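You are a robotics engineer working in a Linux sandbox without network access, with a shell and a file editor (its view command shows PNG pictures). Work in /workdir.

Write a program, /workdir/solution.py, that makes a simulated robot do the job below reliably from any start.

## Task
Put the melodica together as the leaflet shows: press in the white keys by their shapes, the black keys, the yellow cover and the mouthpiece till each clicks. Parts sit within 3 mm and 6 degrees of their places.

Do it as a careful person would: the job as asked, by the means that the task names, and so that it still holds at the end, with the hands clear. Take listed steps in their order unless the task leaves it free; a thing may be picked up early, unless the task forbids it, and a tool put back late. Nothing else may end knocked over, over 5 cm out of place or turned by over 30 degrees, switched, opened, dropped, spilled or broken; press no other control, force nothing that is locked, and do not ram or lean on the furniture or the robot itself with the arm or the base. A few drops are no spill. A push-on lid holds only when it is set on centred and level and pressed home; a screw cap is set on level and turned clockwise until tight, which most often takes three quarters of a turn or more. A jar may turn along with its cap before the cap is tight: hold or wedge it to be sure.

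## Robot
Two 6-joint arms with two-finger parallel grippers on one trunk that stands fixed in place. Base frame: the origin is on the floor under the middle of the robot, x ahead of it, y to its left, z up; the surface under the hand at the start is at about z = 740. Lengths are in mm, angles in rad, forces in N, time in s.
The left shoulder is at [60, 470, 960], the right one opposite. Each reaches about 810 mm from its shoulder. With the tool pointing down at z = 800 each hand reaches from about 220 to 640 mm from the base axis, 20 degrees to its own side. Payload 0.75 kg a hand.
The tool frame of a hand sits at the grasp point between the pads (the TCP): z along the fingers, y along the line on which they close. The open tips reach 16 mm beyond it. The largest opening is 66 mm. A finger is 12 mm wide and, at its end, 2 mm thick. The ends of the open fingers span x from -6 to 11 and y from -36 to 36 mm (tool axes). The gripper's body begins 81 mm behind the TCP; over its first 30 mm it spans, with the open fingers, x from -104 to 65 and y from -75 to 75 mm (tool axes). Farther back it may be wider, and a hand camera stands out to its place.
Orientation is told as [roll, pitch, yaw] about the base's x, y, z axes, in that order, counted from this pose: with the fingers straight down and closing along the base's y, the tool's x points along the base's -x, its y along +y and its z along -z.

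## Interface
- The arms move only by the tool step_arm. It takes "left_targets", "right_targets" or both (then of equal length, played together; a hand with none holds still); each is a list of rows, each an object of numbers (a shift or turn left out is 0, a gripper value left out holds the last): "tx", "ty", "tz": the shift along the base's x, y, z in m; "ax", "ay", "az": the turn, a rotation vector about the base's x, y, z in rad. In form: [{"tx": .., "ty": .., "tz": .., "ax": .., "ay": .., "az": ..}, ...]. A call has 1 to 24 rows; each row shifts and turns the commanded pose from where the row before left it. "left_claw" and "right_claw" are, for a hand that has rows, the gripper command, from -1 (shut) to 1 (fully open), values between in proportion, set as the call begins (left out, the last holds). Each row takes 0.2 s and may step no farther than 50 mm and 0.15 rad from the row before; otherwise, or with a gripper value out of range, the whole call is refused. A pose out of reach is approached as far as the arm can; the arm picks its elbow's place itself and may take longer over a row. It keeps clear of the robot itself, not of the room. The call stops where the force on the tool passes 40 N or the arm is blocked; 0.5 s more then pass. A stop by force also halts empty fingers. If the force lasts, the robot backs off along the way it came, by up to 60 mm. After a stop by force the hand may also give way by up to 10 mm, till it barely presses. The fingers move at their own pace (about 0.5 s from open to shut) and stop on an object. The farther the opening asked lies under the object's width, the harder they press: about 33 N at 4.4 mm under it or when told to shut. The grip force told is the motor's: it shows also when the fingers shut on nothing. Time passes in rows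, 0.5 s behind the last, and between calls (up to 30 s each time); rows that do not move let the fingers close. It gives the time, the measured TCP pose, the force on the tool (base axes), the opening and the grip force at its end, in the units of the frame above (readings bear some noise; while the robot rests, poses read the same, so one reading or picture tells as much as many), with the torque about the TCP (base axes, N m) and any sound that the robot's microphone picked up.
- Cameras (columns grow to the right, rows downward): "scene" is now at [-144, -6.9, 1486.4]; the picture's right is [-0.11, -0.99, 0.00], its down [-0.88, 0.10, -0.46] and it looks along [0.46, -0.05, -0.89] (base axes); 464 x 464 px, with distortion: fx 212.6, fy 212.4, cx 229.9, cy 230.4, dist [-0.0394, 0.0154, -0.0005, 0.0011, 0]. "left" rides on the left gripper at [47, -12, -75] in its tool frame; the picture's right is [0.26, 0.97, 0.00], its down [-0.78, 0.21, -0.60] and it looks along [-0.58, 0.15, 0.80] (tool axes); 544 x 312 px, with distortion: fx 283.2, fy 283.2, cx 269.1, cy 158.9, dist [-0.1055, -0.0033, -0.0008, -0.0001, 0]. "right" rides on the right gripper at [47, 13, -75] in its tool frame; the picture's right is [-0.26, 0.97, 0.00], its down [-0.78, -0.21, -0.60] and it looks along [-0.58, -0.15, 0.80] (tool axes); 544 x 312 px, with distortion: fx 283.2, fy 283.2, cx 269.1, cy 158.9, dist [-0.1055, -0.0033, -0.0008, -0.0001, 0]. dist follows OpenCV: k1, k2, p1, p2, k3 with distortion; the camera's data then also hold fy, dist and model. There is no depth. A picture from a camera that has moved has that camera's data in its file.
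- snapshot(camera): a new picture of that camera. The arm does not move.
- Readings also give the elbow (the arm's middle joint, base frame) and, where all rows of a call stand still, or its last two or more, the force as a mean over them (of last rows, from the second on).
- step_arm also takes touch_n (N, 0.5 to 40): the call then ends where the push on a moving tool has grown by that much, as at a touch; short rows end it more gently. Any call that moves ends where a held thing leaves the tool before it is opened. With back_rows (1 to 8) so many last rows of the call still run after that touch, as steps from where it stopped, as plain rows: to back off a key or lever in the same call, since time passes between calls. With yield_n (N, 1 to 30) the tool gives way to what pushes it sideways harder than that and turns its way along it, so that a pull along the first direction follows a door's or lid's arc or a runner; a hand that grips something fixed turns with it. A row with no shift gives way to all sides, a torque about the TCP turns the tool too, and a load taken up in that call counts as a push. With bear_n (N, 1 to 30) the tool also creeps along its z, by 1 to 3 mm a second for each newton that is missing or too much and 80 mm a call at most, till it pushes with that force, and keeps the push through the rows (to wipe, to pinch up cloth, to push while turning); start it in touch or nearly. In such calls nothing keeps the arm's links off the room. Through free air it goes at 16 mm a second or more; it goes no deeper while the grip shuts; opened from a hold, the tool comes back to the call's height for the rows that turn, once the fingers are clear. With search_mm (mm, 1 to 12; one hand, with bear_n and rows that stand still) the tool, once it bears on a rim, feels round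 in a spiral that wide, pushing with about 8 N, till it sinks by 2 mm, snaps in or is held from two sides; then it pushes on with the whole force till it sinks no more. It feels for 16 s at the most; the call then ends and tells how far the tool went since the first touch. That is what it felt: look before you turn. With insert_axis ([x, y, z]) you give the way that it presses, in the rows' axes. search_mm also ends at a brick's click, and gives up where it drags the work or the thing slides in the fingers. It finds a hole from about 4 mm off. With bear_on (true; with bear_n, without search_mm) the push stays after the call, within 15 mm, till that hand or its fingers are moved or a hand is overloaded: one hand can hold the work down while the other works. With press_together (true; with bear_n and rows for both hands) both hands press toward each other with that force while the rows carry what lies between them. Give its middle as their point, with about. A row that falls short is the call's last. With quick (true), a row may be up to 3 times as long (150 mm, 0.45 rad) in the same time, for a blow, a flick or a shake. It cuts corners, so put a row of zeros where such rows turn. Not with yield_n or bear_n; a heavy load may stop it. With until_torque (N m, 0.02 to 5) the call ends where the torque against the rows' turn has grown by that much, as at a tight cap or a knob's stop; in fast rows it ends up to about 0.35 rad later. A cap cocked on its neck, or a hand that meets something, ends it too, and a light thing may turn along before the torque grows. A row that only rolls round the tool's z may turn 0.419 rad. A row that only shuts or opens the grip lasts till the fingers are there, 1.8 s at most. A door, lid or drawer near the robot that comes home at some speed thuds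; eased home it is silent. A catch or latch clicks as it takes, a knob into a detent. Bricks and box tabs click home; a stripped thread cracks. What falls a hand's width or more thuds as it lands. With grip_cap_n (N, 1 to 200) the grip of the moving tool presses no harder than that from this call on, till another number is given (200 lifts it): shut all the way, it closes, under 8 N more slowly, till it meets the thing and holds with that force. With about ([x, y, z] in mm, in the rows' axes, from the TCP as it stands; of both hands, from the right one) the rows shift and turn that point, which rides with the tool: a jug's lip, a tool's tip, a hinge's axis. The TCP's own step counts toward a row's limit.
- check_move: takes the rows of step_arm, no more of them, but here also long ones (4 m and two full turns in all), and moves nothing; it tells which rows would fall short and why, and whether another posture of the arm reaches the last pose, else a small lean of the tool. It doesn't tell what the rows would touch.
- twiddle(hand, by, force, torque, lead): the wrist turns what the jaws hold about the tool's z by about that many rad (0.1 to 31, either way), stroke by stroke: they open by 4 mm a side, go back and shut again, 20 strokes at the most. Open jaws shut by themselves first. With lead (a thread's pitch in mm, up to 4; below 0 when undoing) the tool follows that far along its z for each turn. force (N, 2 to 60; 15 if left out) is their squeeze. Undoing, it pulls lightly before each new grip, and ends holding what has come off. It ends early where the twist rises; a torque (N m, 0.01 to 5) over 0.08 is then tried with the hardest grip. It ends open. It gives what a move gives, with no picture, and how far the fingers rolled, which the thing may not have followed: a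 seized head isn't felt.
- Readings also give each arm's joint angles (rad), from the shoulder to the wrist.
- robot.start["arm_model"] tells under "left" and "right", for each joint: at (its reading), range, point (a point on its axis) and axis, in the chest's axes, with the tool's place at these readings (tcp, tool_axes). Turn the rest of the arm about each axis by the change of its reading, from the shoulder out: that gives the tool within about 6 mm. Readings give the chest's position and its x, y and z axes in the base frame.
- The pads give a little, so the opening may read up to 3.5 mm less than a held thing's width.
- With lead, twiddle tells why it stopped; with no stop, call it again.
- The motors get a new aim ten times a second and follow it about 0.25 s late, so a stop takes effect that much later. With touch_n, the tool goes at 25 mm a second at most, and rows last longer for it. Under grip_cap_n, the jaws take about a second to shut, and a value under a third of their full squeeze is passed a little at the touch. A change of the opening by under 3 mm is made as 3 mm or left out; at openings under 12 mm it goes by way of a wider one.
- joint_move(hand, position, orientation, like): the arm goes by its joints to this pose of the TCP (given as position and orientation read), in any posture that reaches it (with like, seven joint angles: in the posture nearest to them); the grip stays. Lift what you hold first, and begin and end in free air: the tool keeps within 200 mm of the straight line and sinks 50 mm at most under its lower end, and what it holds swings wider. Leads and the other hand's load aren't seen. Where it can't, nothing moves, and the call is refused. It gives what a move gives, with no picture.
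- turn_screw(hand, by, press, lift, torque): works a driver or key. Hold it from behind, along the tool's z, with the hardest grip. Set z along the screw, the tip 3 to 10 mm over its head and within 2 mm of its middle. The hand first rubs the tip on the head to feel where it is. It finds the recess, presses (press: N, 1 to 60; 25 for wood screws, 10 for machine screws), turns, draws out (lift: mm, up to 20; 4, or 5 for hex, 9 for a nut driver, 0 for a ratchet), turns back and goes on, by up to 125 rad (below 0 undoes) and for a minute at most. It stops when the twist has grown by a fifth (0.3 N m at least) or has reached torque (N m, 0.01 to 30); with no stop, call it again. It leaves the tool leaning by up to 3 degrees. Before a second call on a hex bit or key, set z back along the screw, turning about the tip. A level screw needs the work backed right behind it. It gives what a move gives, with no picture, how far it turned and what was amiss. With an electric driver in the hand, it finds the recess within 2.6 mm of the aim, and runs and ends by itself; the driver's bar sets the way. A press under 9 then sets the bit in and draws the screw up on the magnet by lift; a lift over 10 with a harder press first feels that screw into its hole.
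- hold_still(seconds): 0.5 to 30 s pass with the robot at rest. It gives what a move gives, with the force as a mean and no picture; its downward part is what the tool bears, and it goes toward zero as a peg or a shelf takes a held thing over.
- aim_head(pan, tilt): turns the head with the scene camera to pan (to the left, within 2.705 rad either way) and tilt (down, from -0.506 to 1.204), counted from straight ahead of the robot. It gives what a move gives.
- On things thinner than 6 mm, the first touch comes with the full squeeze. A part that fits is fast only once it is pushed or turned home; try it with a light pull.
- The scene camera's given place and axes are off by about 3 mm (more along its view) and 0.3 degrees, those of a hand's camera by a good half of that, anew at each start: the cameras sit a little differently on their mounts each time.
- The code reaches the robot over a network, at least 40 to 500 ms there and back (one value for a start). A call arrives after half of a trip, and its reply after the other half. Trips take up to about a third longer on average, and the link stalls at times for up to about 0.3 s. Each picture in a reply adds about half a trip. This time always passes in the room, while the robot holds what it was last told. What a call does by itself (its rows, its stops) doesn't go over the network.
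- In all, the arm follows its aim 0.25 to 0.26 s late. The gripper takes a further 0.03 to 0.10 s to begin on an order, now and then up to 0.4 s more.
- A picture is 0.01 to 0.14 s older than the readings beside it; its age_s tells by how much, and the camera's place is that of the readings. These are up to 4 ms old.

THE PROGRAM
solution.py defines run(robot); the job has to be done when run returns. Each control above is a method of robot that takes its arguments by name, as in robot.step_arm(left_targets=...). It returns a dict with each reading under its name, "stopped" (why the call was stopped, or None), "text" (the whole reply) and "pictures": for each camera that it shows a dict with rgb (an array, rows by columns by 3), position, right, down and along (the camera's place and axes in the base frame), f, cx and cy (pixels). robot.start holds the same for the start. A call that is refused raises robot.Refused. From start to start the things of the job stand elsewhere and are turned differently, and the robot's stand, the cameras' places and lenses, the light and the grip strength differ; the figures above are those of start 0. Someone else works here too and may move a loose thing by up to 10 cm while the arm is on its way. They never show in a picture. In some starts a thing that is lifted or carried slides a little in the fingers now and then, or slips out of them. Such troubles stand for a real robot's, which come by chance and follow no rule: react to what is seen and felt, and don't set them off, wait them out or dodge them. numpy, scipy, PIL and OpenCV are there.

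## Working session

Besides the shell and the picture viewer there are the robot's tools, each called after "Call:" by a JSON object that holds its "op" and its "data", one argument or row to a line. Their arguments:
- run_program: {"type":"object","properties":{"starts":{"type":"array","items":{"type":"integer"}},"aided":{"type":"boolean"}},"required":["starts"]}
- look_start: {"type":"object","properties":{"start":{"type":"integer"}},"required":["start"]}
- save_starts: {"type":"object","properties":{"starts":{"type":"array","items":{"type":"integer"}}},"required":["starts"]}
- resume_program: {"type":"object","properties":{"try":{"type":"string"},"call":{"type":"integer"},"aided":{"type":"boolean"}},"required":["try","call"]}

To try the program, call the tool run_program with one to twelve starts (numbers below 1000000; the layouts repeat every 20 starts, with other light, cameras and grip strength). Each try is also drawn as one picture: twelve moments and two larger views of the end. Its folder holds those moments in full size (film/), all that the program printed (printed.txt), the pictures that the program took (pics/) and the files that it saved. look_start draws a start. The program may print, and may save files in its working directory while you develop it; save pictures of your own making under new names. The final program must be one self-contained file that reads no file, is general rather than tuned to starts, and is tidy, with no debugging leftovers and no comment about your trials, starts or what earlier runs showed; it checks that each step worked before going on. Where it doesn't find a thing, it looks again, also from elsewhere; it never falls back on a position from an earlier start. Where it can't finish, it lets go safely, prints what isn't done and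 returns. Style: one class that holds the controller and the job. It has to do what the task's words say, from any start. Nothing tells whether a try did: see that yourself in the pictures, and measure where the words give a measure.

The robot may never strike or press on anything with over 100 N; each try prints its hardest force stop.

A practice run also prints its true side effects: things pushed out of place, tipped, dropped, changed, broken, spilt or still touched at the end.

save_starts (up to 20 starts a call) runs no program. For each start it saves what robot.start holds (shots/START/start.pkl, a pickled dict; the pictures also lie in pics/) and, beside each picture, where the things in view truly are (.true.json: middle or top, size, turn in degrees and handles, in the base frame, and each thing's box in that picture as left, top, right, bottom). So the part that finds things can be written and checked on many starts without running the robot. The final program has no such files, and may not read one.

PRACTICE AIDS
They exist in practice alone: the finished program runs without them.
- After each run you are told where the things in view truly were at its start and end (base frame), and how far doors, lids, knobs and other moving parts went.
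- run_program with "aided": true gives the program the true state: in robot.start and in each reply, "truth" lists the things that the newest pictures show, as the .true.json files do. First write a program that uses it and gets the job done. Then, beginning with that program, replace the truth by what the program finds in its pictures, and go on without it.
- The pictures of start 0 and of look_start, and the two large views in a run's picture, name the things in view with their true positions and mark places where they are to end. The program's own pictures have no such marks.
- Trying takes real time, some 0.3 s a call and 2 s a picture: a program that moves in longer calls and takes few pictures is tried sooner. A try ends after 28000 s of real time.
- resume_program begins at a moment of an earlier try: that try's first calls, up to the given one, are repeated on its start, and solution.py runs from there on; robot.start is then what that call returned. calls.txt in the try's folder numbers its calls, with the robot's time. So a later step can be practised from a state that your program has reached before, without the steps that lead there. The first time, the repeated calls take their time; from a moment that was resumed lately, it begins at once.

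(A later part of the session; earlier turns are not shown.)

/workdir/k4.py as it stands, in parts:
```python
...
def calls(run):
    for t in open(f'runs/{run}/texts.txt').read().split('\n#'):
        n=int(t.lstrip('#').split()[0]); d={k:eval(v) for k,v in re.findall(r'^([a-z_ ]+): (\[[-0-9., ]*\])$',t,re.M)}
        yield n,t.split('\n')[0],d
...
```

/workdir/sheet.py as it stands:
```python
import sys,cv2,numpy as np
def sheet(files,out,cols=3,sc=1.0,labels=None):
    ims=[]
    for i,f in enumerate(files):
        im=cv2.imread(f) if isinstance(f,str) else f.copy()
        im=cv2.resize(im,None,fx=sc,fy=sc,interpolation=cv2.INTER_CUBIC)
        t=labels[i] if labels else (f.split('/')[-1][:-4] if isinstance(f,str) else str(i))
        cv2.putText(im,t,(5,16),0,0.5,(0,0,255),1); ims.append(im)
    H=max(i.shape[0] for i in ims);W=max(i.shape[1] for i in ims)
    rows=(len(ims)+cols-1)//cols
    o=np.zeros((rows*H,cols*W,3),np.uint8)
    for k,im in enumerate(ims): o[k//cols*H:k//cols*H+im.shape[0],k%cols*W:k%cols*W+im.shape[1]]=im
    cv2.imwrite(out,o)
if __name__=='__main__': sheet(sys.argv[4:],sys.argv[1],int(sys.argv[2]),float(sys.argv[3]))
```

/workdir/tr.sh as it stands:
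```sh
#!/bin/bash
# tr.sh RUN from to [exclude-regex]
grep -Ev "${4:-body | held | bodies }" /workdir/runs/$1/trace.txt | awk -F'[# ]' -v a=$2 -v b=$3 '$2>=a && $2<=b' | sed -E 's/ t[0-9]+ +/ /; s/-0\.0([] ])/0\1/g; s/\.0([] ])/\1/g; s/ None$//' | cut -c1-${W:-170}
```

View /workdir/v/a.png

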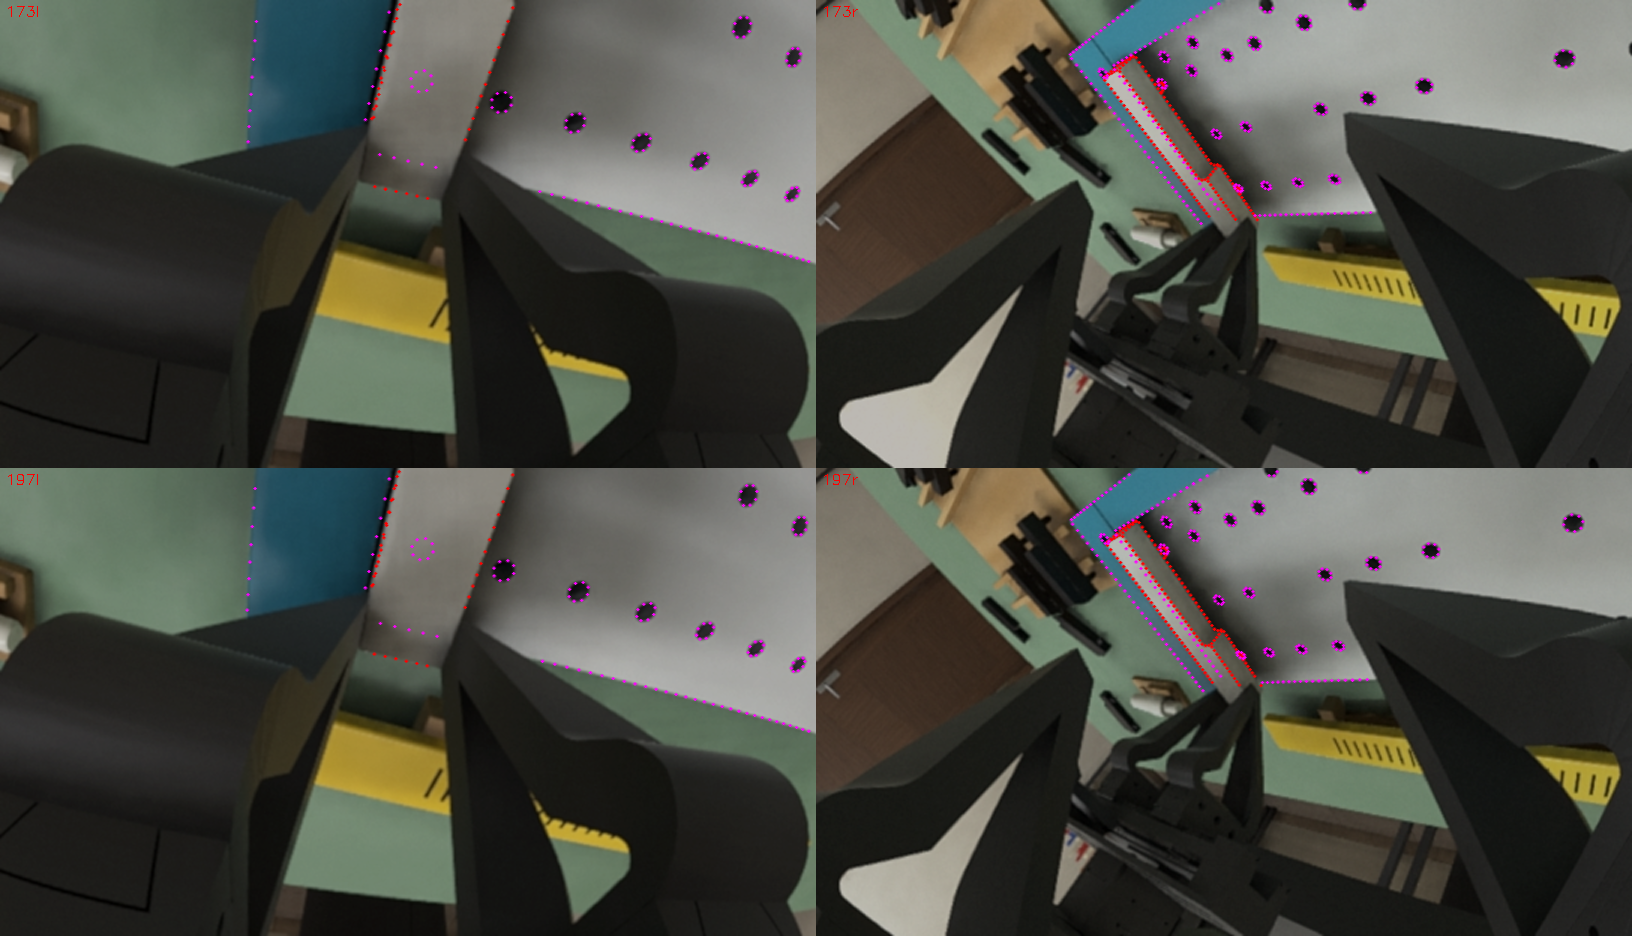

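```bash
cd /workdir && ls src; wc -l src/*; sed -n 1,200p src/p8_handling.py
```

```text
p1_geometry.py
p2_models.py
p3_vision.py
p4_finding.py
p4g_grasps.py
p5_controller.py
p6_survey.py
p7_planning.py
p8_handling.py
p9_fitting.py
   326 src/p1_geometry.py
   183 src/p2_models.py
   316 src/p3_vision.py
   283 src/p4_finding.py
   135 src/p4g_grasps.py
   493 src/p5_controller.py
   141 src/p6_survey.py
   184 src/p7_planning.py
   250 src/p8_handling.py
   424 src/p9_fitting.py
  2735 total

    # ------------------------------------------------------------ handling parts

    def above(self, hand, tool):
        """The tool pose, raised till the hand and its load are over all the low things."""
        gap = self.arm_room(hand, self.joints_for(hand, tool), self.clutter(), 10)[0]
        return shifted(tool, (10 - gap) * UP)

    def rise(self, hand):
        """Lift a hand clear; a part that brings the body along is fast in it, and is set back and let go."""
        start, held = self.tool(hand), self.arms[hand].held
        goal = self.above(hand, start)
        if apart(goal, start)[0] < 3:
            return
        if held and self.on_body(Record(kind=held.kind, pose=start @ held.pose)):
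            self.straight(hand, shifted(start, 22 * UP), 6, free=False)
            fit = fit_edges([self.look(hand)], self.work(), self.body, reaches=(14, 9, 5, 3),
                            screens=self.load_solids(hand, self.tool(hand)), **self.body_prior(4, 2))
            self.note("lifted", fit.share, fit.count)
            if fit.count > 60 and fit.share < 0.42:
                self.body_astray = True
                self.doubts.append(start[:3, 3])
                self.straight(hand, start, 4, free=False)
                self.let_go(hand, held.width + 6)
                raise Setback("the part is fast in the body")
        self.straight(hand, self.above(hand, self.tool(hand)), free=False)

    def settle(self, hand, goal, within=1.2):
        """Go straight to a pose, and again while the readings put the tool beside it."""
        gap = np.inf
        for _ in range(4):
            stopped = not self.straight(hand, goal)
            before, gap = gap, apart(self.tool(hand), goal)[0]
            if stopped or gap > max(4.5, 0.8 * before):
                self.forget_command(hand)
                raise Setback("the %s hand was stopped" % hand)
            if gap < within:
                break

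    def let_go(self, hand, opening):
        """Open the fingers and draw them back."""
        self.arms[hand].held = None
        self.grip(hand, opening, 3)
        self.straight(hand, self.tool(hand) @ pose(-45 * UP), 9, free=False)
        self.rise(hand)

    def take(self, hand, part, hold, solids, prior=None, gently=False):
        """Close a hand on a part, steering by its own camera. Without a prior, the part is known to lie still."""
        views, expected = [], part.pose
        if prior is None:
            prior = seen_from(stiffness((2, 2, 0.3), (1, 1, 4)), inverse(expected) @ pose(centre_of(part)))
        screens = [one for one in solids if outside(one, carry(expected, SHAPES[part.kind].corners)).min() < 25]
        self.grip(hand, hold.opening + 14, 1)
        self.travel(hand, self.above(hand, expected @ hold.pose @ STAND_OFF))
        try:
            for back, within in ((24, 3), (0, 1.2)):
                views.append(self.look(hand))
                fit = fit_part(views, part.kind, part.pose, prior, screens,
                               [shifted(expected, shift) for shift in ring((0, 0, 0), 2, 5, 6)])
                self.note("take", hand, fit.share, fit.count, fit.lead, twist(inverse(expected @ hold.pose) @ fit.pose @ hold.pose) * U, pic=(views[-1:], [(SHAPES[part.kind], fit.pose)]))
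                if fit.count > 15 and fit.share < 0.48:
                    raise Setback("the part is not where it was")
                if fit.count > 15:
                    part.pose = fit.pose
                if back and any(part is other for other in self.parts):
                    self.track_racks(views, centre_of(part))
                    tips = hand_points(hand, round(hold.opening), True)[0]
                    if room(part.pose @ hold.pose, tips, self.rack_solids(), 1)[0] < -1.2:
                        raise Setback("a rack is in the way")
                self.grip(hand, hold.opening, 1)
                self.settle(hand, part.pose @ hold.pose @ pose(-back * UP), within)
            error = inverse(part.pose @ hold.pose) @ self.tool(hand)
            self.grip(hand, 0, 9 if gently else 4, GENTLE_GRIP if gently else FULL_GRIP)
            width = self.opening(hand) + PAD_GIVE
            self.note("grip", twist(error) * U, width, hold.width)
            if abs(width - hold.width) > 3.5 and not gently or width < 4:
                raise Setback("the fingers missed the part")
        except Setback:
            self.let_go(hand, hold.opening)
            raise
        self.arms[hand].held = Record(kind=part.kind, width=width, pose=inverse(hold.pose @ squared(error)))

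    def pick_up(self, hand, part, hold, gently=False):
        """Take a part from where it lies and lift it clear."""
        try:
            self.take(hand, part, hold, self.obstacles(part)[1:], gently=gently)
        except Setback:
            part.failures += 1
            self.doubts.append(centre_of(part))
            raise
        self.forget([part])
        self.rise(hand)

    def forget(self, parts):
        self.parts = [part for part in self.parts if all(part is not other for other in parts)]

    def bring_out(self, kind):
        """Draw a part that cannot be held properly where it lies nearer, or lay it or its neighbour on a free spot."""
        wanted, options = self.wanted(kind), []
        for part, hand in itertools.product(self.parts, HANDS):
            gap = min((norm(centre_of(part) - centre_of(other)) for other in wanted), default=np.inf)
            for plan, action in ((self.awkward_picks, self.move_aside), (self.rakes, self.rake))[:2 * (gap < 70)]:
                ways = plan(hand, part)
                ways.cost += 25 * (gap > 0) + self.doubt_costs(part, ways)
                options += [(action, hand, part, way) for way in each(varied(ways, 1))]
        if not options:
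            self.forget(wanted)
            raise Setback("no %s is within reach" % NAMES[kind])
        action, hand, part, way = min(options, key=lambda option: option[3].cost)
        self.note("nudge", action.__name__, part.kind, hand, centre_of(part), [o[3].cost for o in options], carry(way.pose, TIP), way.pose[:3, 1], way.pose[:3, 2])
        action(hand, part, way)

    def move_aside(self, hand, part, hold):
        self.pick_up(hand, part, hold, gently=True)
        self.put_down(hand)

    def rake(self, hand, part, stroke):
        """Draw the fingertips along the table; where they ride on the part, the arm's give presses them on it."""
        part.failures += 1
        self.doubts.append(centre_of(part) + stroke.pull / 2)
        self.grip(hand, stroke.opening, 1)
        self.travel(hand, self.above(hand, stroke.pose))
        self.settle(hand, shifted(stroke.pose, 20 * UP), 2)
        self.settle(hand, shifted(stroke.pose, 3 * UP))
        for share in (0.03, 1):
            self.straight(hand, shifted(stroke.pose, share * stroke.pull - stroke.raised * UP), 6, free=False)
        self.straight(hand, shifted(self.tool(hand), 20 * UP), 6, free=False)
        self.rise(hand)

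    def hold_of(self, hand):
        """The hold that a hand has, as a record of one."""
        held = self.arms[hand].held
        return Record(pose=inverse(held.pose)[None], width=np.array([held.width]), cost=np.zeros(1))

    def track_held(self, hand, views, screens=()):
        """Measure anew how a part sits between a hand's fingers; tells whether that was plain to see."""
        held, tip = self.arms[hand].held, self.tool(hand) @ pose(TIP)
        prior = seen_from(stiffness((2, 0.15, 1), (0.4, 3, 0.4)), inverse(held.pose) @ pose(TIP))
        starts = [tip @ pose((x, 0, z), (0, turn, 0)) @ pose(-TIP) @ held.pose for turn, (x, z)
                  in itertools.product((0, 0.15, -0.15, 0.3, -0.3, 0.5, -0.5), ((0, 0), (0, 4), (4, 2), (-4, 2)))]
        fit = fit_part(views, held.kind, starts[0], prior, screens, starts[1:])
        self.note("held", hand, fit.share, fit.count, fit.lead, twist(inverse(tip) @ fit.pose @ inverse(held.pose) @ pose(TIP)) * U, pic=(views, [(SHAPES[held.kind], fit.pose), (self.work(), self.body)]))
        if fit.share > 0.45:
            held.pose = inverse(self.tool(hand)) @ fit.pose
        return fit.share > 0.45 and fit.lead > 3

    def check_shape(self, hand, views):
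        """Lay a held white key aside if its tail turns out to be cut in another way."""
        held = self.arms[hand].held
        shares = {kind: fit_edges(views, shaded(kind), self.tool(hand) @ held.pose, stiffness(0.5, 0.3), (3, 2),
                                  self.ground()[1:]).share for kind in TAIL}
        self.note("shape", held.kind, list(shares.values()))
        if max(shares.values()) > shares[held.kind] + 0.06:
            self.rise(hand)
            self.put_down(hand)
            raise Setback("the key has another shape")

    def grip_higher(self, hand):
        """Shift the fingers up a part that stands on its pegs, too near to let it topple."""
        held, before = self.arms[hand].held, self.tool(hand)
        self.grip(hand, held.width + 3, 3)
        self.straight(hand, shifted(before, 3.5 * UP), 3, free=False)
        self.grip(hand, 0, 4)
        self.note("regrip", twist(inverse(before) @ self.tool(hand)) * U, self.opening(hand))
        held.pose = inverse(squared(inverse(before) @ self.tool(hand))) @ held.pose

    def hand_over(self, giver, hold):
        """Pass the part to the other hand, which takes it by this hold."""
        taker, held, offers = OTHER[giver], self.arms[giver].held, self.offers(giver)
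        relative = held.pose @ hold.pose
        cost = self.meeting_costs(giver, offers, relative) + 0.1 * (
            self.meeting_costs(giver, offers, relative @ STAND_OFF) + strain(self.joints_for(giver, offers.pose @ STAND_OFF)))
        for tool in offers.pose[np.argsort(cost)[:np.isfinite(cost).sum()]]:
            q = self.joints_for(taker, tool @ relative @ [np.eye(4), STAND_OFF])
            forearm = self.arm_obstacles(giver, self.joints_for(giver, tool))[:1]
            if (self.arm_room(taker, q, self.fixtures + forearm).min() > 15
                    and self.arm_room(giver, self.joints_for(giver, tool), self.fixtures + self.clutter())[0] > 12):
                break
        else:
            raise Setback("the hands cannot meet")
        self.travel(giver, tool)
        self.track_held(giver, [self.look(giver)])
        if np.isinf(self.passing_costs(giver, some(self.hold_of(giver), 0), some(hold, None), np.inf)[0]):
            raise Setback("the part has shifted in the fingers")
        hold.opening = hold.width + 12
        self.take(taker, Record(kind=held.kind, pose=self.tool(giver) @ held.pose), hold, [],
                  seen_from(stiffness((2, 1, 1.5), (0.7, 3, 0.7)), inverse(held.pose) @ pose(TIP)))
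        self.let_go(giver, held.width + 10)
        self.track_held(taker, [self.look(taker)])

    def put_down(self, hand):
        """Lay what a hand holds on a free spot of the table, in easy reach and away from the edges."""
        held, count = self.arms[hand].held, 12000
        tools = self.downward(count, 1.1)
        points = carry(held.pose, SHAPES[held.kind].points[::4])
        tools[:, :2, 3] = self.dice.uniform((260, -30), (600, 580), (count, 2)) * [1, SIDE[hand]]
        tools[:, 2, 3] = self.table + 1.5 - spread_out(tools, points)[..., 2].min(1)
        solids = self.obstacles()
        inland = (self.mat.half - np.abs(spread_out(inverse(self.mat.pose) @ tools, points)[..., :2])).min((1, 2))
        cost = (self.stance_costs(hand, tools, held.width + 12, solids) + np.ptp(spread_out(tools, points)[..., 2], axis=1) / 5
```

```bash
cd /workdir && ./tr.sh 049_start407 249 520 "bodies |body " | awk 'NR<75'; grep -n "stopped\|force" runs/049_start407/texts.txt | grep -i stop | cut -c1-200 | head -3
```

```text
#249 SETBACK the part is fast in the body
#249 MARK 0 cpu 30.85
#260 again 0.83 [-0.5 -1.1 0 0 0 -0.6] [-4.8 -12.2 -0.2 -0.1 0 0.2]
#273 rack 1 0.89 609 [0.5 0.5 0.2]
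#273 about [522.5 65 755.1] (black [561.5 169.2 765.9] 0.84) (black [563.4 215.6 764.2] 0.80) (cover [379.1 9.5 763.3] 0.55)
#294 search
#294 found (L [-94.6 -7.6 36.2] 0.87 0.42)
#294 PICK L left [498.8 64.8 776.2] [-0.1 0.1 1] 8.75 ([-2.7 13.6 8.7] [0 0.3 -1])
#297 take left 0.92 128 14.61 [0 0.5 -0.1 -0.1 0.3 0.2]
#300 take left 0.90 266 27.31 [-0.1 0.3 -0.2 -0.7 0.4 0]
#305 grip [0.1 0.7 -0.3 -0.2 0.2 0.1] 15.00 14.85
#307 lifted 0.16 168
#310 SETBACK the part is fast in the body
#310 MARK 0 cpu 36.95
#321 again 0.86 [3 1.7 0.1 0.1 0 -0.9] [-5.3 -10.1 -0.1 0 0 -0.5]
#334 rack 1 0.84 634 [0.1 0.1 0]
#334 about [504.1 64.5 755.1] (black [560.7 214.2 765.9] 0.89) (cover [377.3 2.7 760.2] 0.60) (black [560.6 169.1 765.9] 0.79)
#355 search
#355 found (L [-93.9 -7.6 36] 0.90 0.44)
#419 stock
#419 PICK L right [429.3 -459.2 763.6] [0 0 1] 12.46 ([-2.7 49 2] [0 -0.3 -1]) ([0 -49 8.7] [0 0.3 -1])
#422 take right 0.84 51 5.37 [0 0 0 0.1 0 0]
#422 rack 1 0.79 117 [-0.3 0.2 -0.1]
#425 take right 0.84 102 12.51 [-0.2 0 0.5 0.5 0.5 0.3]
#428 grip [-0.1 -0.8 -0.5 -0.2 0 0] 15.00 14.85
#430 held right 0.88 41 2.80 [0.3 -0.1 -0.6 -0.1 -1.9 -0.1]
#430 CHAIN right 11.38 ([-2.9 49.4 1.8] [0 -0.3 -1]) ([0 -49 8.7] [0 0.3 -1])
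#433 held right 0.91 41 3.38 [-0.4 -0.1 -0.2 -0.2 -2.7 0]
#436 take left 0.99 57 8.35 [0.3 -0.7 -0.5 -0.1 -0.3 0.2]
#439 take left 0.97 116 14.19 [0.2 -0.8 -0.5 -0.3 -0.3 0.1]
#443 grip [-0.1 -0.1 -0.1 0.1 -0.1 -0.3] 20.20 20.30
#446 held left 0.90 40 5.81 [-0.5 -0.1 0.8 0 0.3 0]
#446 CHAIN left 2.91 ([0.1 -48.9 9.5] [0 0.3 -1])
#453 held left 0.82 201 25.15 [0 -0.1 -0.3 0.3 -0.5 0]
#453 shape L (0.82 0.62 0.38)
#453 off [42 41.5] 1.10 [-0.2 1.1 41.7 -0.4 0 0.2]
#459 held left 0.84 207 21.84 [0.3 -0.1 -0.5 0.6 6.2 -0.3]
#459 shape L (0.84 0.66 0.42)
#459 off [22.8 31] 2.51 [1.7 0.7 26.9 6.5 0.1 0.6]
#459 line 30.96 2.51 14.50
#460 line 21.87 2.54 14.50
#461 line 21.62 2.57 14.50
#462 line 17.88 2.77 14.50
#463 line 17.22 2.99 14.50
#464 line 16.82 2.74 14.50
#465 line 16.18 2.93 14.50
#466 line 16.43 3.05 14.50
#467 line 14.95 2.98 14.50
#468 line 14.58 2.46 14.50
#469 line 14.50 2.25 14.50
#470 line 14.67 1.31 14.50
#471 line 14.55 0.21 9.05
#474 held left 0.78 212 24.58 [0.1 0 -2.5 0.2 28.5 0.3]
#474 off [22.6 57.4] 8.47 [0.3 -5.9 39.5 28.9 0 0.9]
#474 line 57.40 8.47 14.50
#476 UPSET stopped in row 11 (left hand): the force on the tool passed its limit at 40 N (the readings are from after the stop); the commanded pose is now the measured on
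#476 line 36.03 6.16 14.50
#477 UPSET stopped in row 3 (left hand): the force on the tool passed its limit at 40 N (the readings are from after the stop); the commanded pose is now the measured one
#477 line 40.11 4.12 14.50
#478 UPSET stopped in row 4 (left hand): the force on the tool passed its limit at 40 N (the readings are from after the stop); the commanded pose is now the measured one
#478 line 63.00 4.97 14.50
#479 UPSET stopped in row 9 (left hand): the force on the tool passed its limit at 40 N (the readings are from after the stop); the commanded pose is now the measured one
#479 line 43.63 2.96 14.50
#480 UPSET stopped in row 4 (left hand): the force on the tool passed its limit at 40 N (the readings are from after the stop); the commanded pose is now the measured one
#480 line 57.53 1.93 14.50
#481 UPSET stopped in row 7 (left hand): the force on the tool passed its limit at 40 N (the readings are from after the stop); the commanded pose is now the measured one
#481 line 47.37 1.04 12.00
#482 UPSET stopped in row 3 (left hand): the force on the tool passed its limit at 40 N (the readings are from after the stop); the commanded pose is now the measured one
#482 line 70.95 6.59 14.50
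#483 UPSET stopped in row 8 (left hand): the force on the tool passed its limit at 40 N (the readings are from after the stop); the commanded pose is now the measured one
#483 line 49.53 2.21 14.50
#484 UPSET stopped in row 4 (left hand): the force on the tool passed its limit at 40 N (the readings are from after the stop); the commanded pose is now the measured one
#484 line 61.51 2.94 14.50
#485 UPSET stopped in row 7 (left hand): the force on the tool passed its limit at 40 N (the readings are from after the stop); the commanded pose is now the measured one
7040:stopped in row 11 (left hand): the force on the tool passed its limit at 40 N (the readings are from after the stop); the commanded pose is now the measured one
7064:stopped in row 3 (left hand): the force on the tool passed its limit at 40 N (the readings are from after the stop); the commanded pose is now the measured one
7088:stopped in row 4 (left hand): the force on the tool passed its limit at 40 N (the readings are from after the stop); the commanded pose is now the measured one
```

```bash
cd /workdir && ls runs/049_start407/pics | grep -E "^0*(24[0-9]|19[5-9]|20[0-1]|45[0-9])_" | grep png | tr '\n' ' '; sed -n '195,201p;243,249p' runs/049_start407/calls.txt; grep -n "^def sheet" -A14 *.py | head -30; sed -n 1,75p src/p2_models.py
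```

```text
196_left.png 197_right.png 200_left.png 201_right.png 241_left.png 243_left.png 245_left.png 248_left.png 451_right.png 453_right.png 455_right.png 457_right.png 459_right.png 195 365.9 s step_arm
196 366.2 s snapshot
197 366.7 s snapshot
198 368.6 s step_arm
199 370.0 s step_arm
200 371.9 s step_arm
201 373.4 s step_arm
243 462.8 s step_arm
244 464.7 s step_arm
245 466.6 s step_arm
246 467.0 s snapshot
247 469.0 s step_arm
248 470.7 s step_arm
249 472.7 s step_arm
sheet.py:2:def sheet(files,out,cols=3,sc=1.0,labels=None):
sheet.py-3-    ims=[]
sheet.py-4-    for i,f in enumerate(files):
sheet.py-5-        im=cv2.imread(f) if isinstance(f,str) else f.copy()
sheet.py-6-        im=cv2.resize(im,None,fx=sc,fy=sc,interpolation=cv2.INTER_CUBIC)
sheet.py-7-        t=labels[i] if labels else (f.split('/')[-1][:-4] if isinstance(f,str) else str(i))
sheet.py-8-        cv2.putText(im,t,(5,16),0,0.5,(0,0,255),1); ims.append(im)
sheet.py-9-    H=max(i.shape[0] for i in ims);W=max(i.shape[1] for i in ims)
sheet.py-10-    rows=(len(ims)+cols-1)//cols
sheet.py-11-    o=np.zeros((rows*H,cols*W,3),np.uint8)
sheet.py-12-    for k,im in enumerate(ims): o[k//cols*H:k//cols*H+im.shape[0],k%cols*W:k%cols*W+im.shape[1]]=im
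sheet.py-13-    cv2.imwrite(out,o)
sheet.py-14-if __name__=='__main__': sheet(sys.argv[4:],sys.argv[1],int(sys.argv[2]),float(sys.argv[3]))


# ---------------------------------------------------------------- the gripper

TIP = np.array([3.45, 0.0, 15.4])
FULL_OPENING, PAD_GIVE = 66.0, 1.0
GENTLE_GRIP, FULL_GRIP = 7, 200


@functools.lru_cache(200)
def finger_blades(opening):
    half = opening / 2
    return [solid(np.vstack([corners_of((-1.3, 8.2), s * (half + np.array([0.1, 1.56])), [15.4]),
                             corners_of((-20.4, 18.5), s * (half + np.array([5.3, 25.0])), [-37.15])]))
            for s in (1, -1)]


@functools.lru_cache(200)
def finger_solids(opening):
    half = opening / 2
    knuckle = [(-20.4, -37), (18.5, -37), (25.5, -45), (27.5, -51), (24, -58), (17, -74), (-21, -74), (-28, -55)]
    return finger_blades(opening) + [
        solid([(x, s * (half + y), z) for x, z in knuckle for y in (5.3, 26.5)]) for s in (1, -1)]


@functools.lru_cache(None)
def palm_solids(hand):
    camera_y = -13 * SIDE[hand]
    housing = [(-121, -121), (-108, -95), (-98, -95), (-58, -113), (-38, -116), (-38, -136), (-78, -141)]
    return [box((-22, 18), (-77, 77), (-99, -72)),
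            solid(np.vstack([corners_of((-41, 33), (-25, 25), (-102, -88)),
                             corners_of((-22, 18), (-77, 77), (-99, -88))])),
            box((17, 63), (camera_y - 12, camera_y + 12), (-95, -71)),
            box((-41, 16), (-26, 26), (-136, -98)),
            solid([(x, y, z) for x, z in housing for y in (-26, 26)]),
            solid(np.vstack([ring((0, 0, z), 2, 45, 8) for z in (-228, -130)]))]


def hand_solids(hand, opening):
    return finger_solids(opening) + palm_solids(hand)


@functools.lru_cache(None)
def hand_points(hand, opening, fine):
    """Points all over a gripper's fingertips, and over the rest of it."""
    points = skin(hand_solids(hand, opening), 11 if fine else 24)
    if fine:
        blades = skin(finger_blades(opening), 2.5)
        pads = corners_of((-3, 0, 3, 6, 9.7), np.array([1, -1]) * (opening / 2 + 1.5), (11, 16))
        points = np.vstack([points, blades[blades[:, 2] > -8], pads])
    return points[points[:, 2] > -20], points[points[:, 2] <= -20]


def arm_solids(hand, q, opening):
    tool, elbow, wrist = forward(hand, q)
    forearm = pose(elbow, rotations(2, q[0]) @ rotations(1, q[1] + q[2]))
    return [placed(FOREARM_SOLID, forearm)] + [placed(one, tool) for one in hand_solids(hand, opening)]


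OUTLINE = solid(np.vstack([one.corners for one in hand_solids("left", 30)])).corners
FOREARM_RADIUS = 45.0
FOREARM_SOLID = solid(np.vstack([ring((0, 0, z), 2, FOREARM_RADIUS, 8) for z in (-40, FOREARM)]))
TRUNK = [box((-300, 177), (-610, 610), (772, 834))] + [
    solid(np.vstack([ring((*SHOULDER[hand][:2], z), 2, 85, 8) for z in (830, 1010)])) for hand in HANDS]


# ---------------------------------------------------------------- the melodica

PITCH = 21.5
PLATE_Z, BODY_Z, PEG_LENGTH, HOLE_RADIUS = 24.5, 36.5, 9.0, 2.7
WHITE_ORDER = ("L", "M", "R", "L", "M", "M", "R", "L", "M", "R")
TAIL = {"L": (-10.15, 4.7), "M": (-4.7, 4.7), "R": (-4.7, 10.15)}
WHITE_X, WHITE_Y = PITCH * (np.arange(10) - 4.5), -6.5
BLACK_X, BLACK_Y = PITCH * np.array([-4.0, -3, -1, 0, 1, 3, 4]), 16.6
COVER_Y = 49.8
```

```bash
cd /workdir && P=runs/049_start407/pics; ls $P | grep png | awk -F_ '$1>=190 && $1<=310' | tr '\n' ' '; sed -n 75,183p src/p2_models.py
```

```text
191_left.png 192_right.png 196_left.png 197_right.png 200_left.png 201_right.png 205_left.png 206_right.png 211_left.png 212_right.png 215_left.png 216_right.png 220_left.png 221_right.png 226_left.png 227_right.png 231_left.png 232_right.png 241_left.png 243_left.png 245_left.png 248_left.png 250_left.png 253_left.png 255_left.png 257_left.png 260_left.png 264_right.png 266_right.png 268_right.png 272_right.png 276_left.png 279_left.png 285_left.png 292_scene.png 295_right.png 297_right.png 300_right.png 305_left.png 307_left.png 309_left.png COVER_Y = 49.8
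# The gaps between black keys that are just as wide as a fingertip, which would wedge in them.
NARROWS = BLACK_X[:-1][np.diff(BLACK_X) < 1.5 * PITCH] + PITCH / 2
PEGS = {kind: [(0, -36), (np.mean(TAIL[kind]), 36)] for kind in TAIL}
PEGS.update(black=[(0, -22.0), (0, 24.0)], cover=[(-119, 0), (119, 0)])
KEY_SEATS = ([(kind, pose((x, WHITE_Y, PLATE_Z))) for kind, x in zip(WHITE_ORDER, WHITE_X)]
             + [("black", pose((x, BLACK_Y, PLATE_Z))) for x in BLACK_X])
HOLES = np.array([carry(seat, (*peg, 0)) for kind, seat in KEY_SEATS for peg in PEGS[kind]])


def peg_solids(kind):
    return [solid(np.vstack([ring((*peg, z), 2, radius) for z, radius in ((0, 2.5), (-6.5, 2.5), (-PEG_LENGTH, 1))]))
            for peg in PEGS[kind]]


def white_solids(kind):
    return [box((-10.15, 10.15), (-56, -11.1), (0, 12)), box(TAIL[kind], (-11.1, 56), (0, 12))] + peg_solids(kind)


def black_solids():
    ridge = np.vstack([corners_of((-4.5, 4.5), (-32.8, 15.4), [11.8]), corners_of((-4.3, 4.3), (-27.7, 15.4), [20.6])])
    return [box((-4.5, 4.5), (-32.8, 32.7), (0, 11.8)), solid(ridge)] + peg_solids("black")


def mouthpiece_solids():
    profiles = (((0, 5.6), (12.5, 5.6), (14, 4.6)), ((0, 10), (-14, 10), (-20.5, 8.6)),
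                ((-20.5, 8.6), (-45.5, 7.1), (-48, 4.8)))
    return [solid(np.vstack([ring((x, 0, 0), 0, radius, 16) for x, radius in profile])) for profile in profiles]


def cover_solids():
    return [solid(np.vstack([corners_of((-134, 134), (-16, 16), (1, 7.4)),
                             corners_of((-133, 133), (-15, 15), (0, 8.4))]))] + peg_solids("cover")


def rack_solids(length, width, rails, height):
    return [box((-length / 2, length / 2), (-width / 2, width / 2), (0, 5))] + [
        box((side * x - 3, side * x + 3), (-width / 2, width / 2), (5, height)) for x in rails for side in (1, -1)]


def hole_rims(centres):
    """The rims of holes in a level face, as a shape."""
    outward = np.tile(ring((0, 0, 0), 2, 1, 8), (len(centres), 1))
    points, up = np.repeat(centres, 8, 0) + HOLE_RADIUS * outward, np.tile(UP, (len(outward), 1))
    return Record(solids=[], points=points, corners=points, along=np.cross(up, outward),
                  faces=np.stack([up, -outward], 1), across=9 * np.stack([outward, -up], 1),
                  sharp=np.ones(len(points), bool), tone=np.full(len(points), LIGHT))


BODY = shape_of([box((side * 108.5, side * 135), (-65, 66.5), (0, BODY_Z)) for side in (1, -1)]
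                + [box((-108.5, 108.5), (50.5, 66.5), (0, BODY_Z)),
                   box((-108.5, 108.5), (-64.6, 50.5), (0, PLATE_Z))], 4)
# How the body may lie when one of its edges rests on something.
PROPPED = [pose(8 * UP, side * np.array(turn)) for turn in ((0.12, 0, 0), (0, 0.06, 0)) for side in (1, -1)]
SHAPES = {kind: shape_of(white_solids(kind), 2.5, LIGHT) for kind in TAIL}
SHAPES.update(black=shape_of(black_solids(), 1.8, DARK), cover=shape_of(cover_solids(), 3, YELLOW),
              mouthpiece=shape_of(mouthpiece_solids(), 2, LIGHT))
WHITE_RACK = shape_of(rack_solids(264, 220, (46, 94), 17), 6)
BLACK_RACK = shape_of(rack_solids(170, 180, (36, 60), 17), 6)
LEAFLET_LEAN = pose(turn=(0, 0.55, 0))
LEAFLET = solid(np.vstack([carry(LEAFLET_LEAN, corners_of((-3, 6), (-215, 215), (0, 307))),
                           corners_of([170], (-215, 215), [0])]))
STAND_HEIGHT = 14.0
STANDS = {"cover": [box((side * 80, side * 90), (-23, 23), (-STAND_HEIGHT, 0)) for side in (1, -1)]
          + [box((-80, 80), (-9, 9), (-STAND_HEIGHT, 4 - STAND_HEIGHT))],
          "mouthpiece": [box((-49, 11), (-18, 18), (-16, -10)), box((-22, 8), (-16.5, 16.5), (-16, -4))]}
SOCKET = pose((-135, -18.2, 20.1))
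CENTRES = {kind: np.array([0.0, 0, 6]) for kind in SHAPES} | {"black": np.array([0.0, 0, 9]), "mouthpiece": np.array([-17.0, 0, 0])}
JOB = KEY_SEATS + [("cover", pose((0, COVER_Y, BODY_Z))), ("mouthpiece", SOCKET)]
RIMS = hole_rims(np.vstack([HOLES, [(x, COVER_Y, BODY_Z) for x, _ in PEGS["cover"]]]))
# The turns that leave a part as it is, and the way that it goes into its seat.
SYMMETRY = {kind: np.eye(4)[None] for kind in SHAPES} | {
    "cover": np.array([np.eye(4), pose(turn=np.pi * UP)]),
    "mouthpiece": np.array([pose(turn=(turn * DEG, 0, 0)) for turn in range(0, 360, 20)])}
INWARD = {kind: -UP for kind in SHAPES} | {"mouthpiece": np.array([1.0, 0, 0])}
LENGTHWISE = {kind: 1 for kind in SHAPES} | {"cover": 0, "mouthpiece": 0}
# How far from home a part stands at the mouth of its seat, and when it is started so that it stays.
MOUTH = {kind: PEG_LENGTH for kind in SHAPES} | {"mouthpiece": 14.0}
STARTED = 7.5
PRESS_SPOTS = {kind: np.array([0.0, -17, 12]) for kind in TAIL} | {"black": 20.6 * UP, "cover": 8.4 * UP}
NAMES = {kind: "white key" for kind in TAIL} | {"black": "black key", "cover": "cover", "mouthpiece": "mouthpiece"}


@functools.lru_cache(None)
def shaded(kind, ends_only=False):
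    """A part's shape as it shows in a hand's shadow, or just those edges that run across its length."""
    shape = SHAPES[kind]
    keep = (np.abs(shape.along[:, LENGTHWISE[kind]]) < 0.7) | (not ends_only)
    edges = {name: getattr(shape, name)[keep] for name in ("points", "along", "faces", "across", "sharp")}
    return Record(**vars(shape) | edges | {"tone": np.where(shape.tone == LIGHT, PLAIN, shape.tone)[keep]})


@functools.lru_cache(2)
def assembled(count):
    """The body with the first so many parts in it, as one shape."""
    whole = joined([(BODY, np.eye(4)), (RIMS, np.eye(4))] + [(SHAPES[kind], seat) for kind, seat in JOB[:count]])
    whole.solids = [one for one in whole.solids if np.ptp(one.corners, axis=0).max() > PEG_LENGTH + 1]
    return whole


def misfit(kind, p):
    """From a part's pose in its seat's frame: how far out each peg is, the most that one is out and beside,
    and whether the part is so far off or tipped that no push would take it home."""
    marks = np.array([(14, 0, 0), (-10, 0, 0)] if kind == "mouthpiece" else [(*peg, -4) for peg in PEGS[kind]])
    gaps = carry(p, marks) - marks
    outs = -gaps @ INWARD[kind]
    beside = norm(gaps + np.outer(outs, INWARD[kind]), axis=1).max()
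    tipped = kind in PEGS and abs(p[2, 1 - LENGTHWISE[kind]]) > 8 * DEG
    return Record(outs=outs, out=outs.max(), beside=beside, missed=beside > 2.5 or tipped)
```

```bash
cd /workdir && cat > pc.py <<'E'
# pc.py RUN call...  -> v/a.png raw pictures of these snapshot calls
import sys,glob,os
from sheet import sheet
run='runs/'+sys.argv[1]
snaps=[int(l.split()[0]) for l in open(run+'/calls.txt') if 'snapshot' in l]
pics=sorted([f for f in glob.glob(run+'/pics/*.png') if not os.path.basename(f).startswith('000_')],key=lambda f:int(os.path.basename(f).split('_')[0]))
print(len(snaps),len(pics))
m=dict(zip(snaps,pics)); ns=[max(k for k in m if k<=int(a)) for a in sys.argv[2:]]
sheet([m[n] for n in ns],'v/a.png',int(os.environ.get('C',3)),float(os.environ.get('SC',1)),[str(n) for n in ns])
E
python pc.py 049_start407 237 240 246 297 307 453
```

```text
678 678
```

View /workdir/v/a.png

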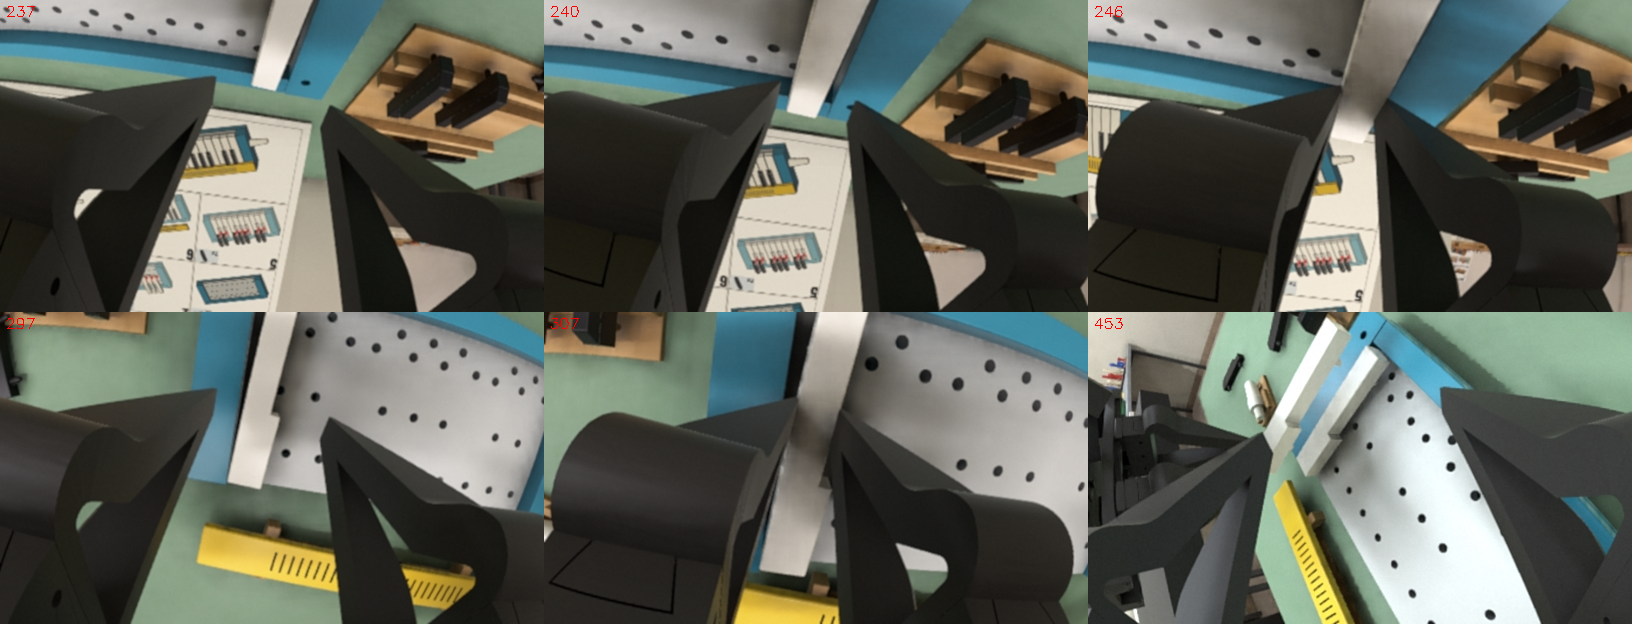

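```bash
cd /workdir && cat src/p6_survey.py | sed -n 1,141p; grep -n "def wanted" -A12 src/p7_planning.py; grep -n "def fetch" -A45 src/p8_handling.py
```

```text
    # ------------------------------------------------------------ the table

    def survey(self):
        """Find the table's edges, the leaflet and the body in the scene camera's pictures."""
        self.leaflet_solids = []
        first = self.overview()
        self.mark_out(find_mat([first], self.table))
        for hand in HANDS:
            self.park(hand)
        view = self.overview()
        mat = find_mat([first, view], self.table)
        self.leaflet_solids = [placed(LEAFLET, find_leaflet(view, mat))]
        self.mark_out(mat)
        view.clear[silhouette(view, self.leaflet_solids) > 0] = 0
        self.body = find_body(view, self.mat)

    def mark_out(self, mat):
        """Take the table's top as given, and keep the arms off the walls beyond its far and right edges."""
        far, side = mat.half + 10
        self.mat = mat
        self.fixtures = TRUNK + self.leaflet_solids + [placed(box(xs, ys, (0, 1200)), mat.pose) for xs, ys in (
            ((far, far + 500), (-1500, 1500)), ((-1500, far + 500), (-side - 500, -side)))]

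    def sweep(self, hand):
        """Pictures that show each place on a hand's side of the table about three times."""
        far, side = self.mat.half
        cells = carry(self.mat.pose, corners_of(np.arange(far - 20, -far, -30), np.arange(15 - side, side, 30), [10]))
        cells = cells[(cells[:, 0] > 180) & (cells[:, 1] * SIDE[hand] > -30)
                      & (norm(cells[:, :2] - SHOULDER[hand][:2], axis=1) < 760)]
        cells = cells[outside(*self.leaflet_solids, cells) > 0]
        self.park(OTHER[hand])
        self.grip(hand, FULL_OPENING, 1)
        tools = self.viewpoints(hand, cells, (200, 290), 0.5, 400)
        probe = self.blank_view(hand)
        seen = []
        for tool in tools:
            probe.pose = tool @ self.arms[hand].mount
            eye = probe.pose[:3, 3]
            seen.append(sample(probe.clear, pixels_of(probe, cells)) * (norm(cells - eye, axis=1) < 370)
                        * ~hidden(cells, eye, TRUNK[:1] + self.leaflet_solids))
        seen, need, chosen = np.array(seen), np.full(len(cells), 3.0), []
        while len(seen) and (seen @ need).max() > 22:
            chosen.append((seen @ need).argmax())
            need = np.maximum(need - seen[chosen[-1]], 0)
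            seen[norm(tools[:, :3, 3] - tools[chosen[-1], :3, 3], axis=1) < 50] = 0
        return self.tour(hand, tools[chosen])

    def work_solids(self):
        return ([placed(one, self.body) for one in BODY.solids]
                + [placed(one, self.body @ part.pose) for part in self.seated for one in SHAPES[part.kind].solids[:2]])

    def ground(self):
        """The table and what stands on it, but for the loose parts."""
        return [box((0, 1200), (-1000, 1000), (600, self.table - 1))] + self.work_solids() + self.rack_solids()

    def rack_solids(self):
        return [placed(one, rack.pose) for rack in self.racks for one in rack.shape.solids]

    def track_racks(self, views, point):
        """The racks stand loose: measure anew the one near a point, if the views show it well."""
        screens = [one for part in self.parts for one in solids_of(part)[:2]] + self.ground()[1:5]
        for rack in [rack for rack in self.racks if norm(rack.pose[:3, 3] - point) < 240]:
            fits = []
            for start in rack.pose @ flat_poses((0, -6, 6, -12, 12), (0, -10, 10), 0, [0]):
                fits.append(fit_edges(views, rack.shape, start, stiffness((5, 5, 0.2), (0.1, 0.1, 2)), (8, 5, 3, 2), screens))
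                if fits[0].count < 100 or fits[-1].share > 0.7:
                    break
            fit = max(fits, key=lambda fit: fit.share + 0.05 * (fit is fits[0]))
            if fit.count >= 100 and fit.share > 0.6:
                self.note("rack", len(fits), fit.share, fit.count, twist(inverse(rack.pose) @ fit.pose)[[0, 1, 5]] * U[[0, 1, 5]])
                rack.pose = fit.pose

    def take_stock(self):
        """Look over the whole table for the racks and the loose parts."""
        views = [view for hand in HANDS for view in self.sweep(hand)]
        self.note("stock", views=views)
        self.mark_out(trim_mat(views, self.mat, self.table))
        cells, shares = self.materials_over(views, np.zeros(3), np.inf)
        woods = clumps(cells[(shares["wood"] > 0.5) & (cells[:, 2] < cells[0, 2] + 1)], 10)
        racks = [find_rack(views, wood, self.table) for wood in woods[:2] if len(wood) > 1200]
        self.racks = [rack for rack in racks if rack.share > 0.3]
        self.parts = find_parts(views, cells, shares, self.ground())
        for part in self.parts[::-1]:
            if part.kind in STANDS and part.pose[2, 3] > self.table + 11:
                self.stands[part.kind] = [placed(one, flat_pose(*part.pose[:3, 3], yaw_of(part.pose))) for one in STANDS[part.kind]]

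    def views_round(self, hand, point, count):
        """So many pictures of a point, from different sides."""
        self.grip(hand, FULL_OPENING, 1)
        self.park(OTHER[hand])
        tools = self.viewpoints(hand, point, (200, 270), 0.6)
        return self.tour(hand, tools[far_apart((tools @ self.arms[hand].mount)[:, :3, 3], count)])

    def look_about(self, point):
        """Look anew at the parts that lie round a point."""
        point = np.r_[point[:2], self.table + 15]
        views = self.views_round("left" if point[1] > 0 else "right", point, 5)
        self.track_racks(views, point)
        found = find_parts(views, *self.materials_over(views, point, 170), self.ground())
        for part in found:
            part.failures = max([old.failures for old in self.parts if overlap(part, old)], default=0)
        self.note("about", point, *[(p.kind, centre_of(p), p.share) for p in found], pic=(views, [(SHAPES[p.kind], p.pose) for p in found]))
        found = [part for part in found if norm(centre_of(part) - point) < 140]
        self.parts = found + [old for old in self.parts if norm(centre_of(old) - point) > 100
                              and not any(overlap(part, old) for part in found)]

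    def materials_over(self, views, point, radius):
        """Cells over the table round a point, and how far the views agree on each material in them."""
        far, side = self.mat.half - 8
        cells = carry(self.mat.pose, corners_of(np.arange(far, -far, -3), np.arange(-side, side, 3), (4, 10, 16, 22, 28, 34)))
        cells = cells[(cells[:, 0] > 150) & (norm(cells[:, :2] - point[:2], axis=1) < radius)
                      & (outside(*self.leaflet_solids, cells) > 8)].astype(np.float32)
        top = [placed(box((x, x + far), (y, y + side / 2), (-1, 0)), self.mat.pose)
               for x in (-far, 0) for y in side * np.arange(-1, 1, 0.5)]
        screens = TRUNK + self.leaflet_solids + self.work_solids()
        return cells, occupancy(views, cells, lambda view: table_materials(view, top, screens))

    def search_body(self):
        """Look for a missing part that lies on the body or leans on it."""
        views = [view for hand in HANDS for view in self.views_round(hand, carry(self.body, BODY_Z * UP), 4)]
        self.note("search", views=views)
        self.body = fit_edges(views, self.work(), self.body, reaches=(14, 9, 5, 3, 2), **self.body_prior(4, 2)).pose
        cells = carry(self.body, corners_of(np.arange(-190, 190, 3), np.arange(-120, 120, 3), np.arange(4, 62, 4)))
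        cells = cells[np.min([outside(one, cells) for one in self.work_solids() + self.leaflet_solids], 0) > 3]
        shares = occupancy([without(view, TRUNK + self.leaflet_solids) for view in views], cells,
                           lambda view: foreign_materials(view, len(self.seated), self.body), self.ground()[1:5])
        known = self.parts + [Record(kind=part.kind, pose=self.body @ part.pose) for part in self.seated]
        found = find_parts(views, cells, shares, self.ground(), [kind for kind in SHAPES if self.missing(kind) > 0], 0.55)
        self.note("  found", *[(p.kind, carry(inverse(self.body), centre_of(p)), p.share, p.merit) for p in found])
        for part in found:
            if part.merit > 0.18 and self.missing(part.kind) > 0 and not any(overlap(part, other) for other in known):
                self.parts.append(part)

    def missing(self, kind):
        """How many parts of a kind are neither in the body nor known to lie anywhere."""
        return sum(other == kind for other, _ in JOB) - sum(part.kind == kind for part in self.seated + self.parts)

    def on_body(self, part):
        x, y, z = np.abs(carry(inverse(self.body) @ part.pose, SHAPES[part.kind].points)).T
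        return ((x < 133) & (y < 63) & (z > PLATE_Z)).any()
157:    def wanted(self, kind):
158-        """The parts of which one is to be taken next."""
159-        return [part for part in self.parts if self.on_body(part)] or [part for part in self.parts if part.kind == kind]
160-
161-    def choose_pick(self, kind, seat):
162-        """The part, hand and hold with which a seat is filled most easily; the search is widened if none is easy."""
163-        options = [(part, hand, self.picks(hand, part)) for part in self.wanted(kind) if part.kind == kind for hand in HANDS]
164-        for part, _, holds in options:
165-            holds.cost += self.doubt_costs(part, holds)
166-        options.sort(key=lambda option: option[2].cost.min(initial=np.inf))
167-        choice, limit = None, 100.0
168-        for breadth in (1, 4):
169-            endings = self.endings(kind, seat, breadth)
225:    def fetch(self, kind, seat):
226-        """Get a part into a hand that can set it into the seat."""
227-        if not self.holder():
228-            choice = self.choose_pick(kind, seat)
229-            for _ in range(2):
230-                if not choice:
231-                    self.bring_out(kind)
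232-                    self.clear_doubts(kind)
233-                    choice = self.choose_pick(kind, seat)
234-            if not choice:
235-                raise Setback("no %s can be held properly" % NAMES[kind])
236-            part, hand, chain = choice
237-            self.note("PICK", kind, hand, centre_of(part), part.pose[2, :3], chain.cost, *[(carry(h.pose, TIP), h.pose[:3, 2]) for h in chain.holds])
238-            self.pick_up(hand, part, chain.holds[0])
239-            self.track_held(hand, [self.look(hand)])
240-        for _ in range(4):
241-            hand = self.holder()
242-            chain = self.chain_onward(hand, kind, seat)
243-            self.note("CHAIN", hand, chain.cost, *[(carry(h.pose, TIP), h.pose[:3, 2]) for h in chain.holds])
244-            if len(chain.holds) == 1:
245-                return hand
246-            if not chain.holds:
247-                break
248-            self.hand_over(hand, chain.holds[1])
249-        self.put_down(self.holder())
250-        raise Setback("the part could not be set from that hold")
```

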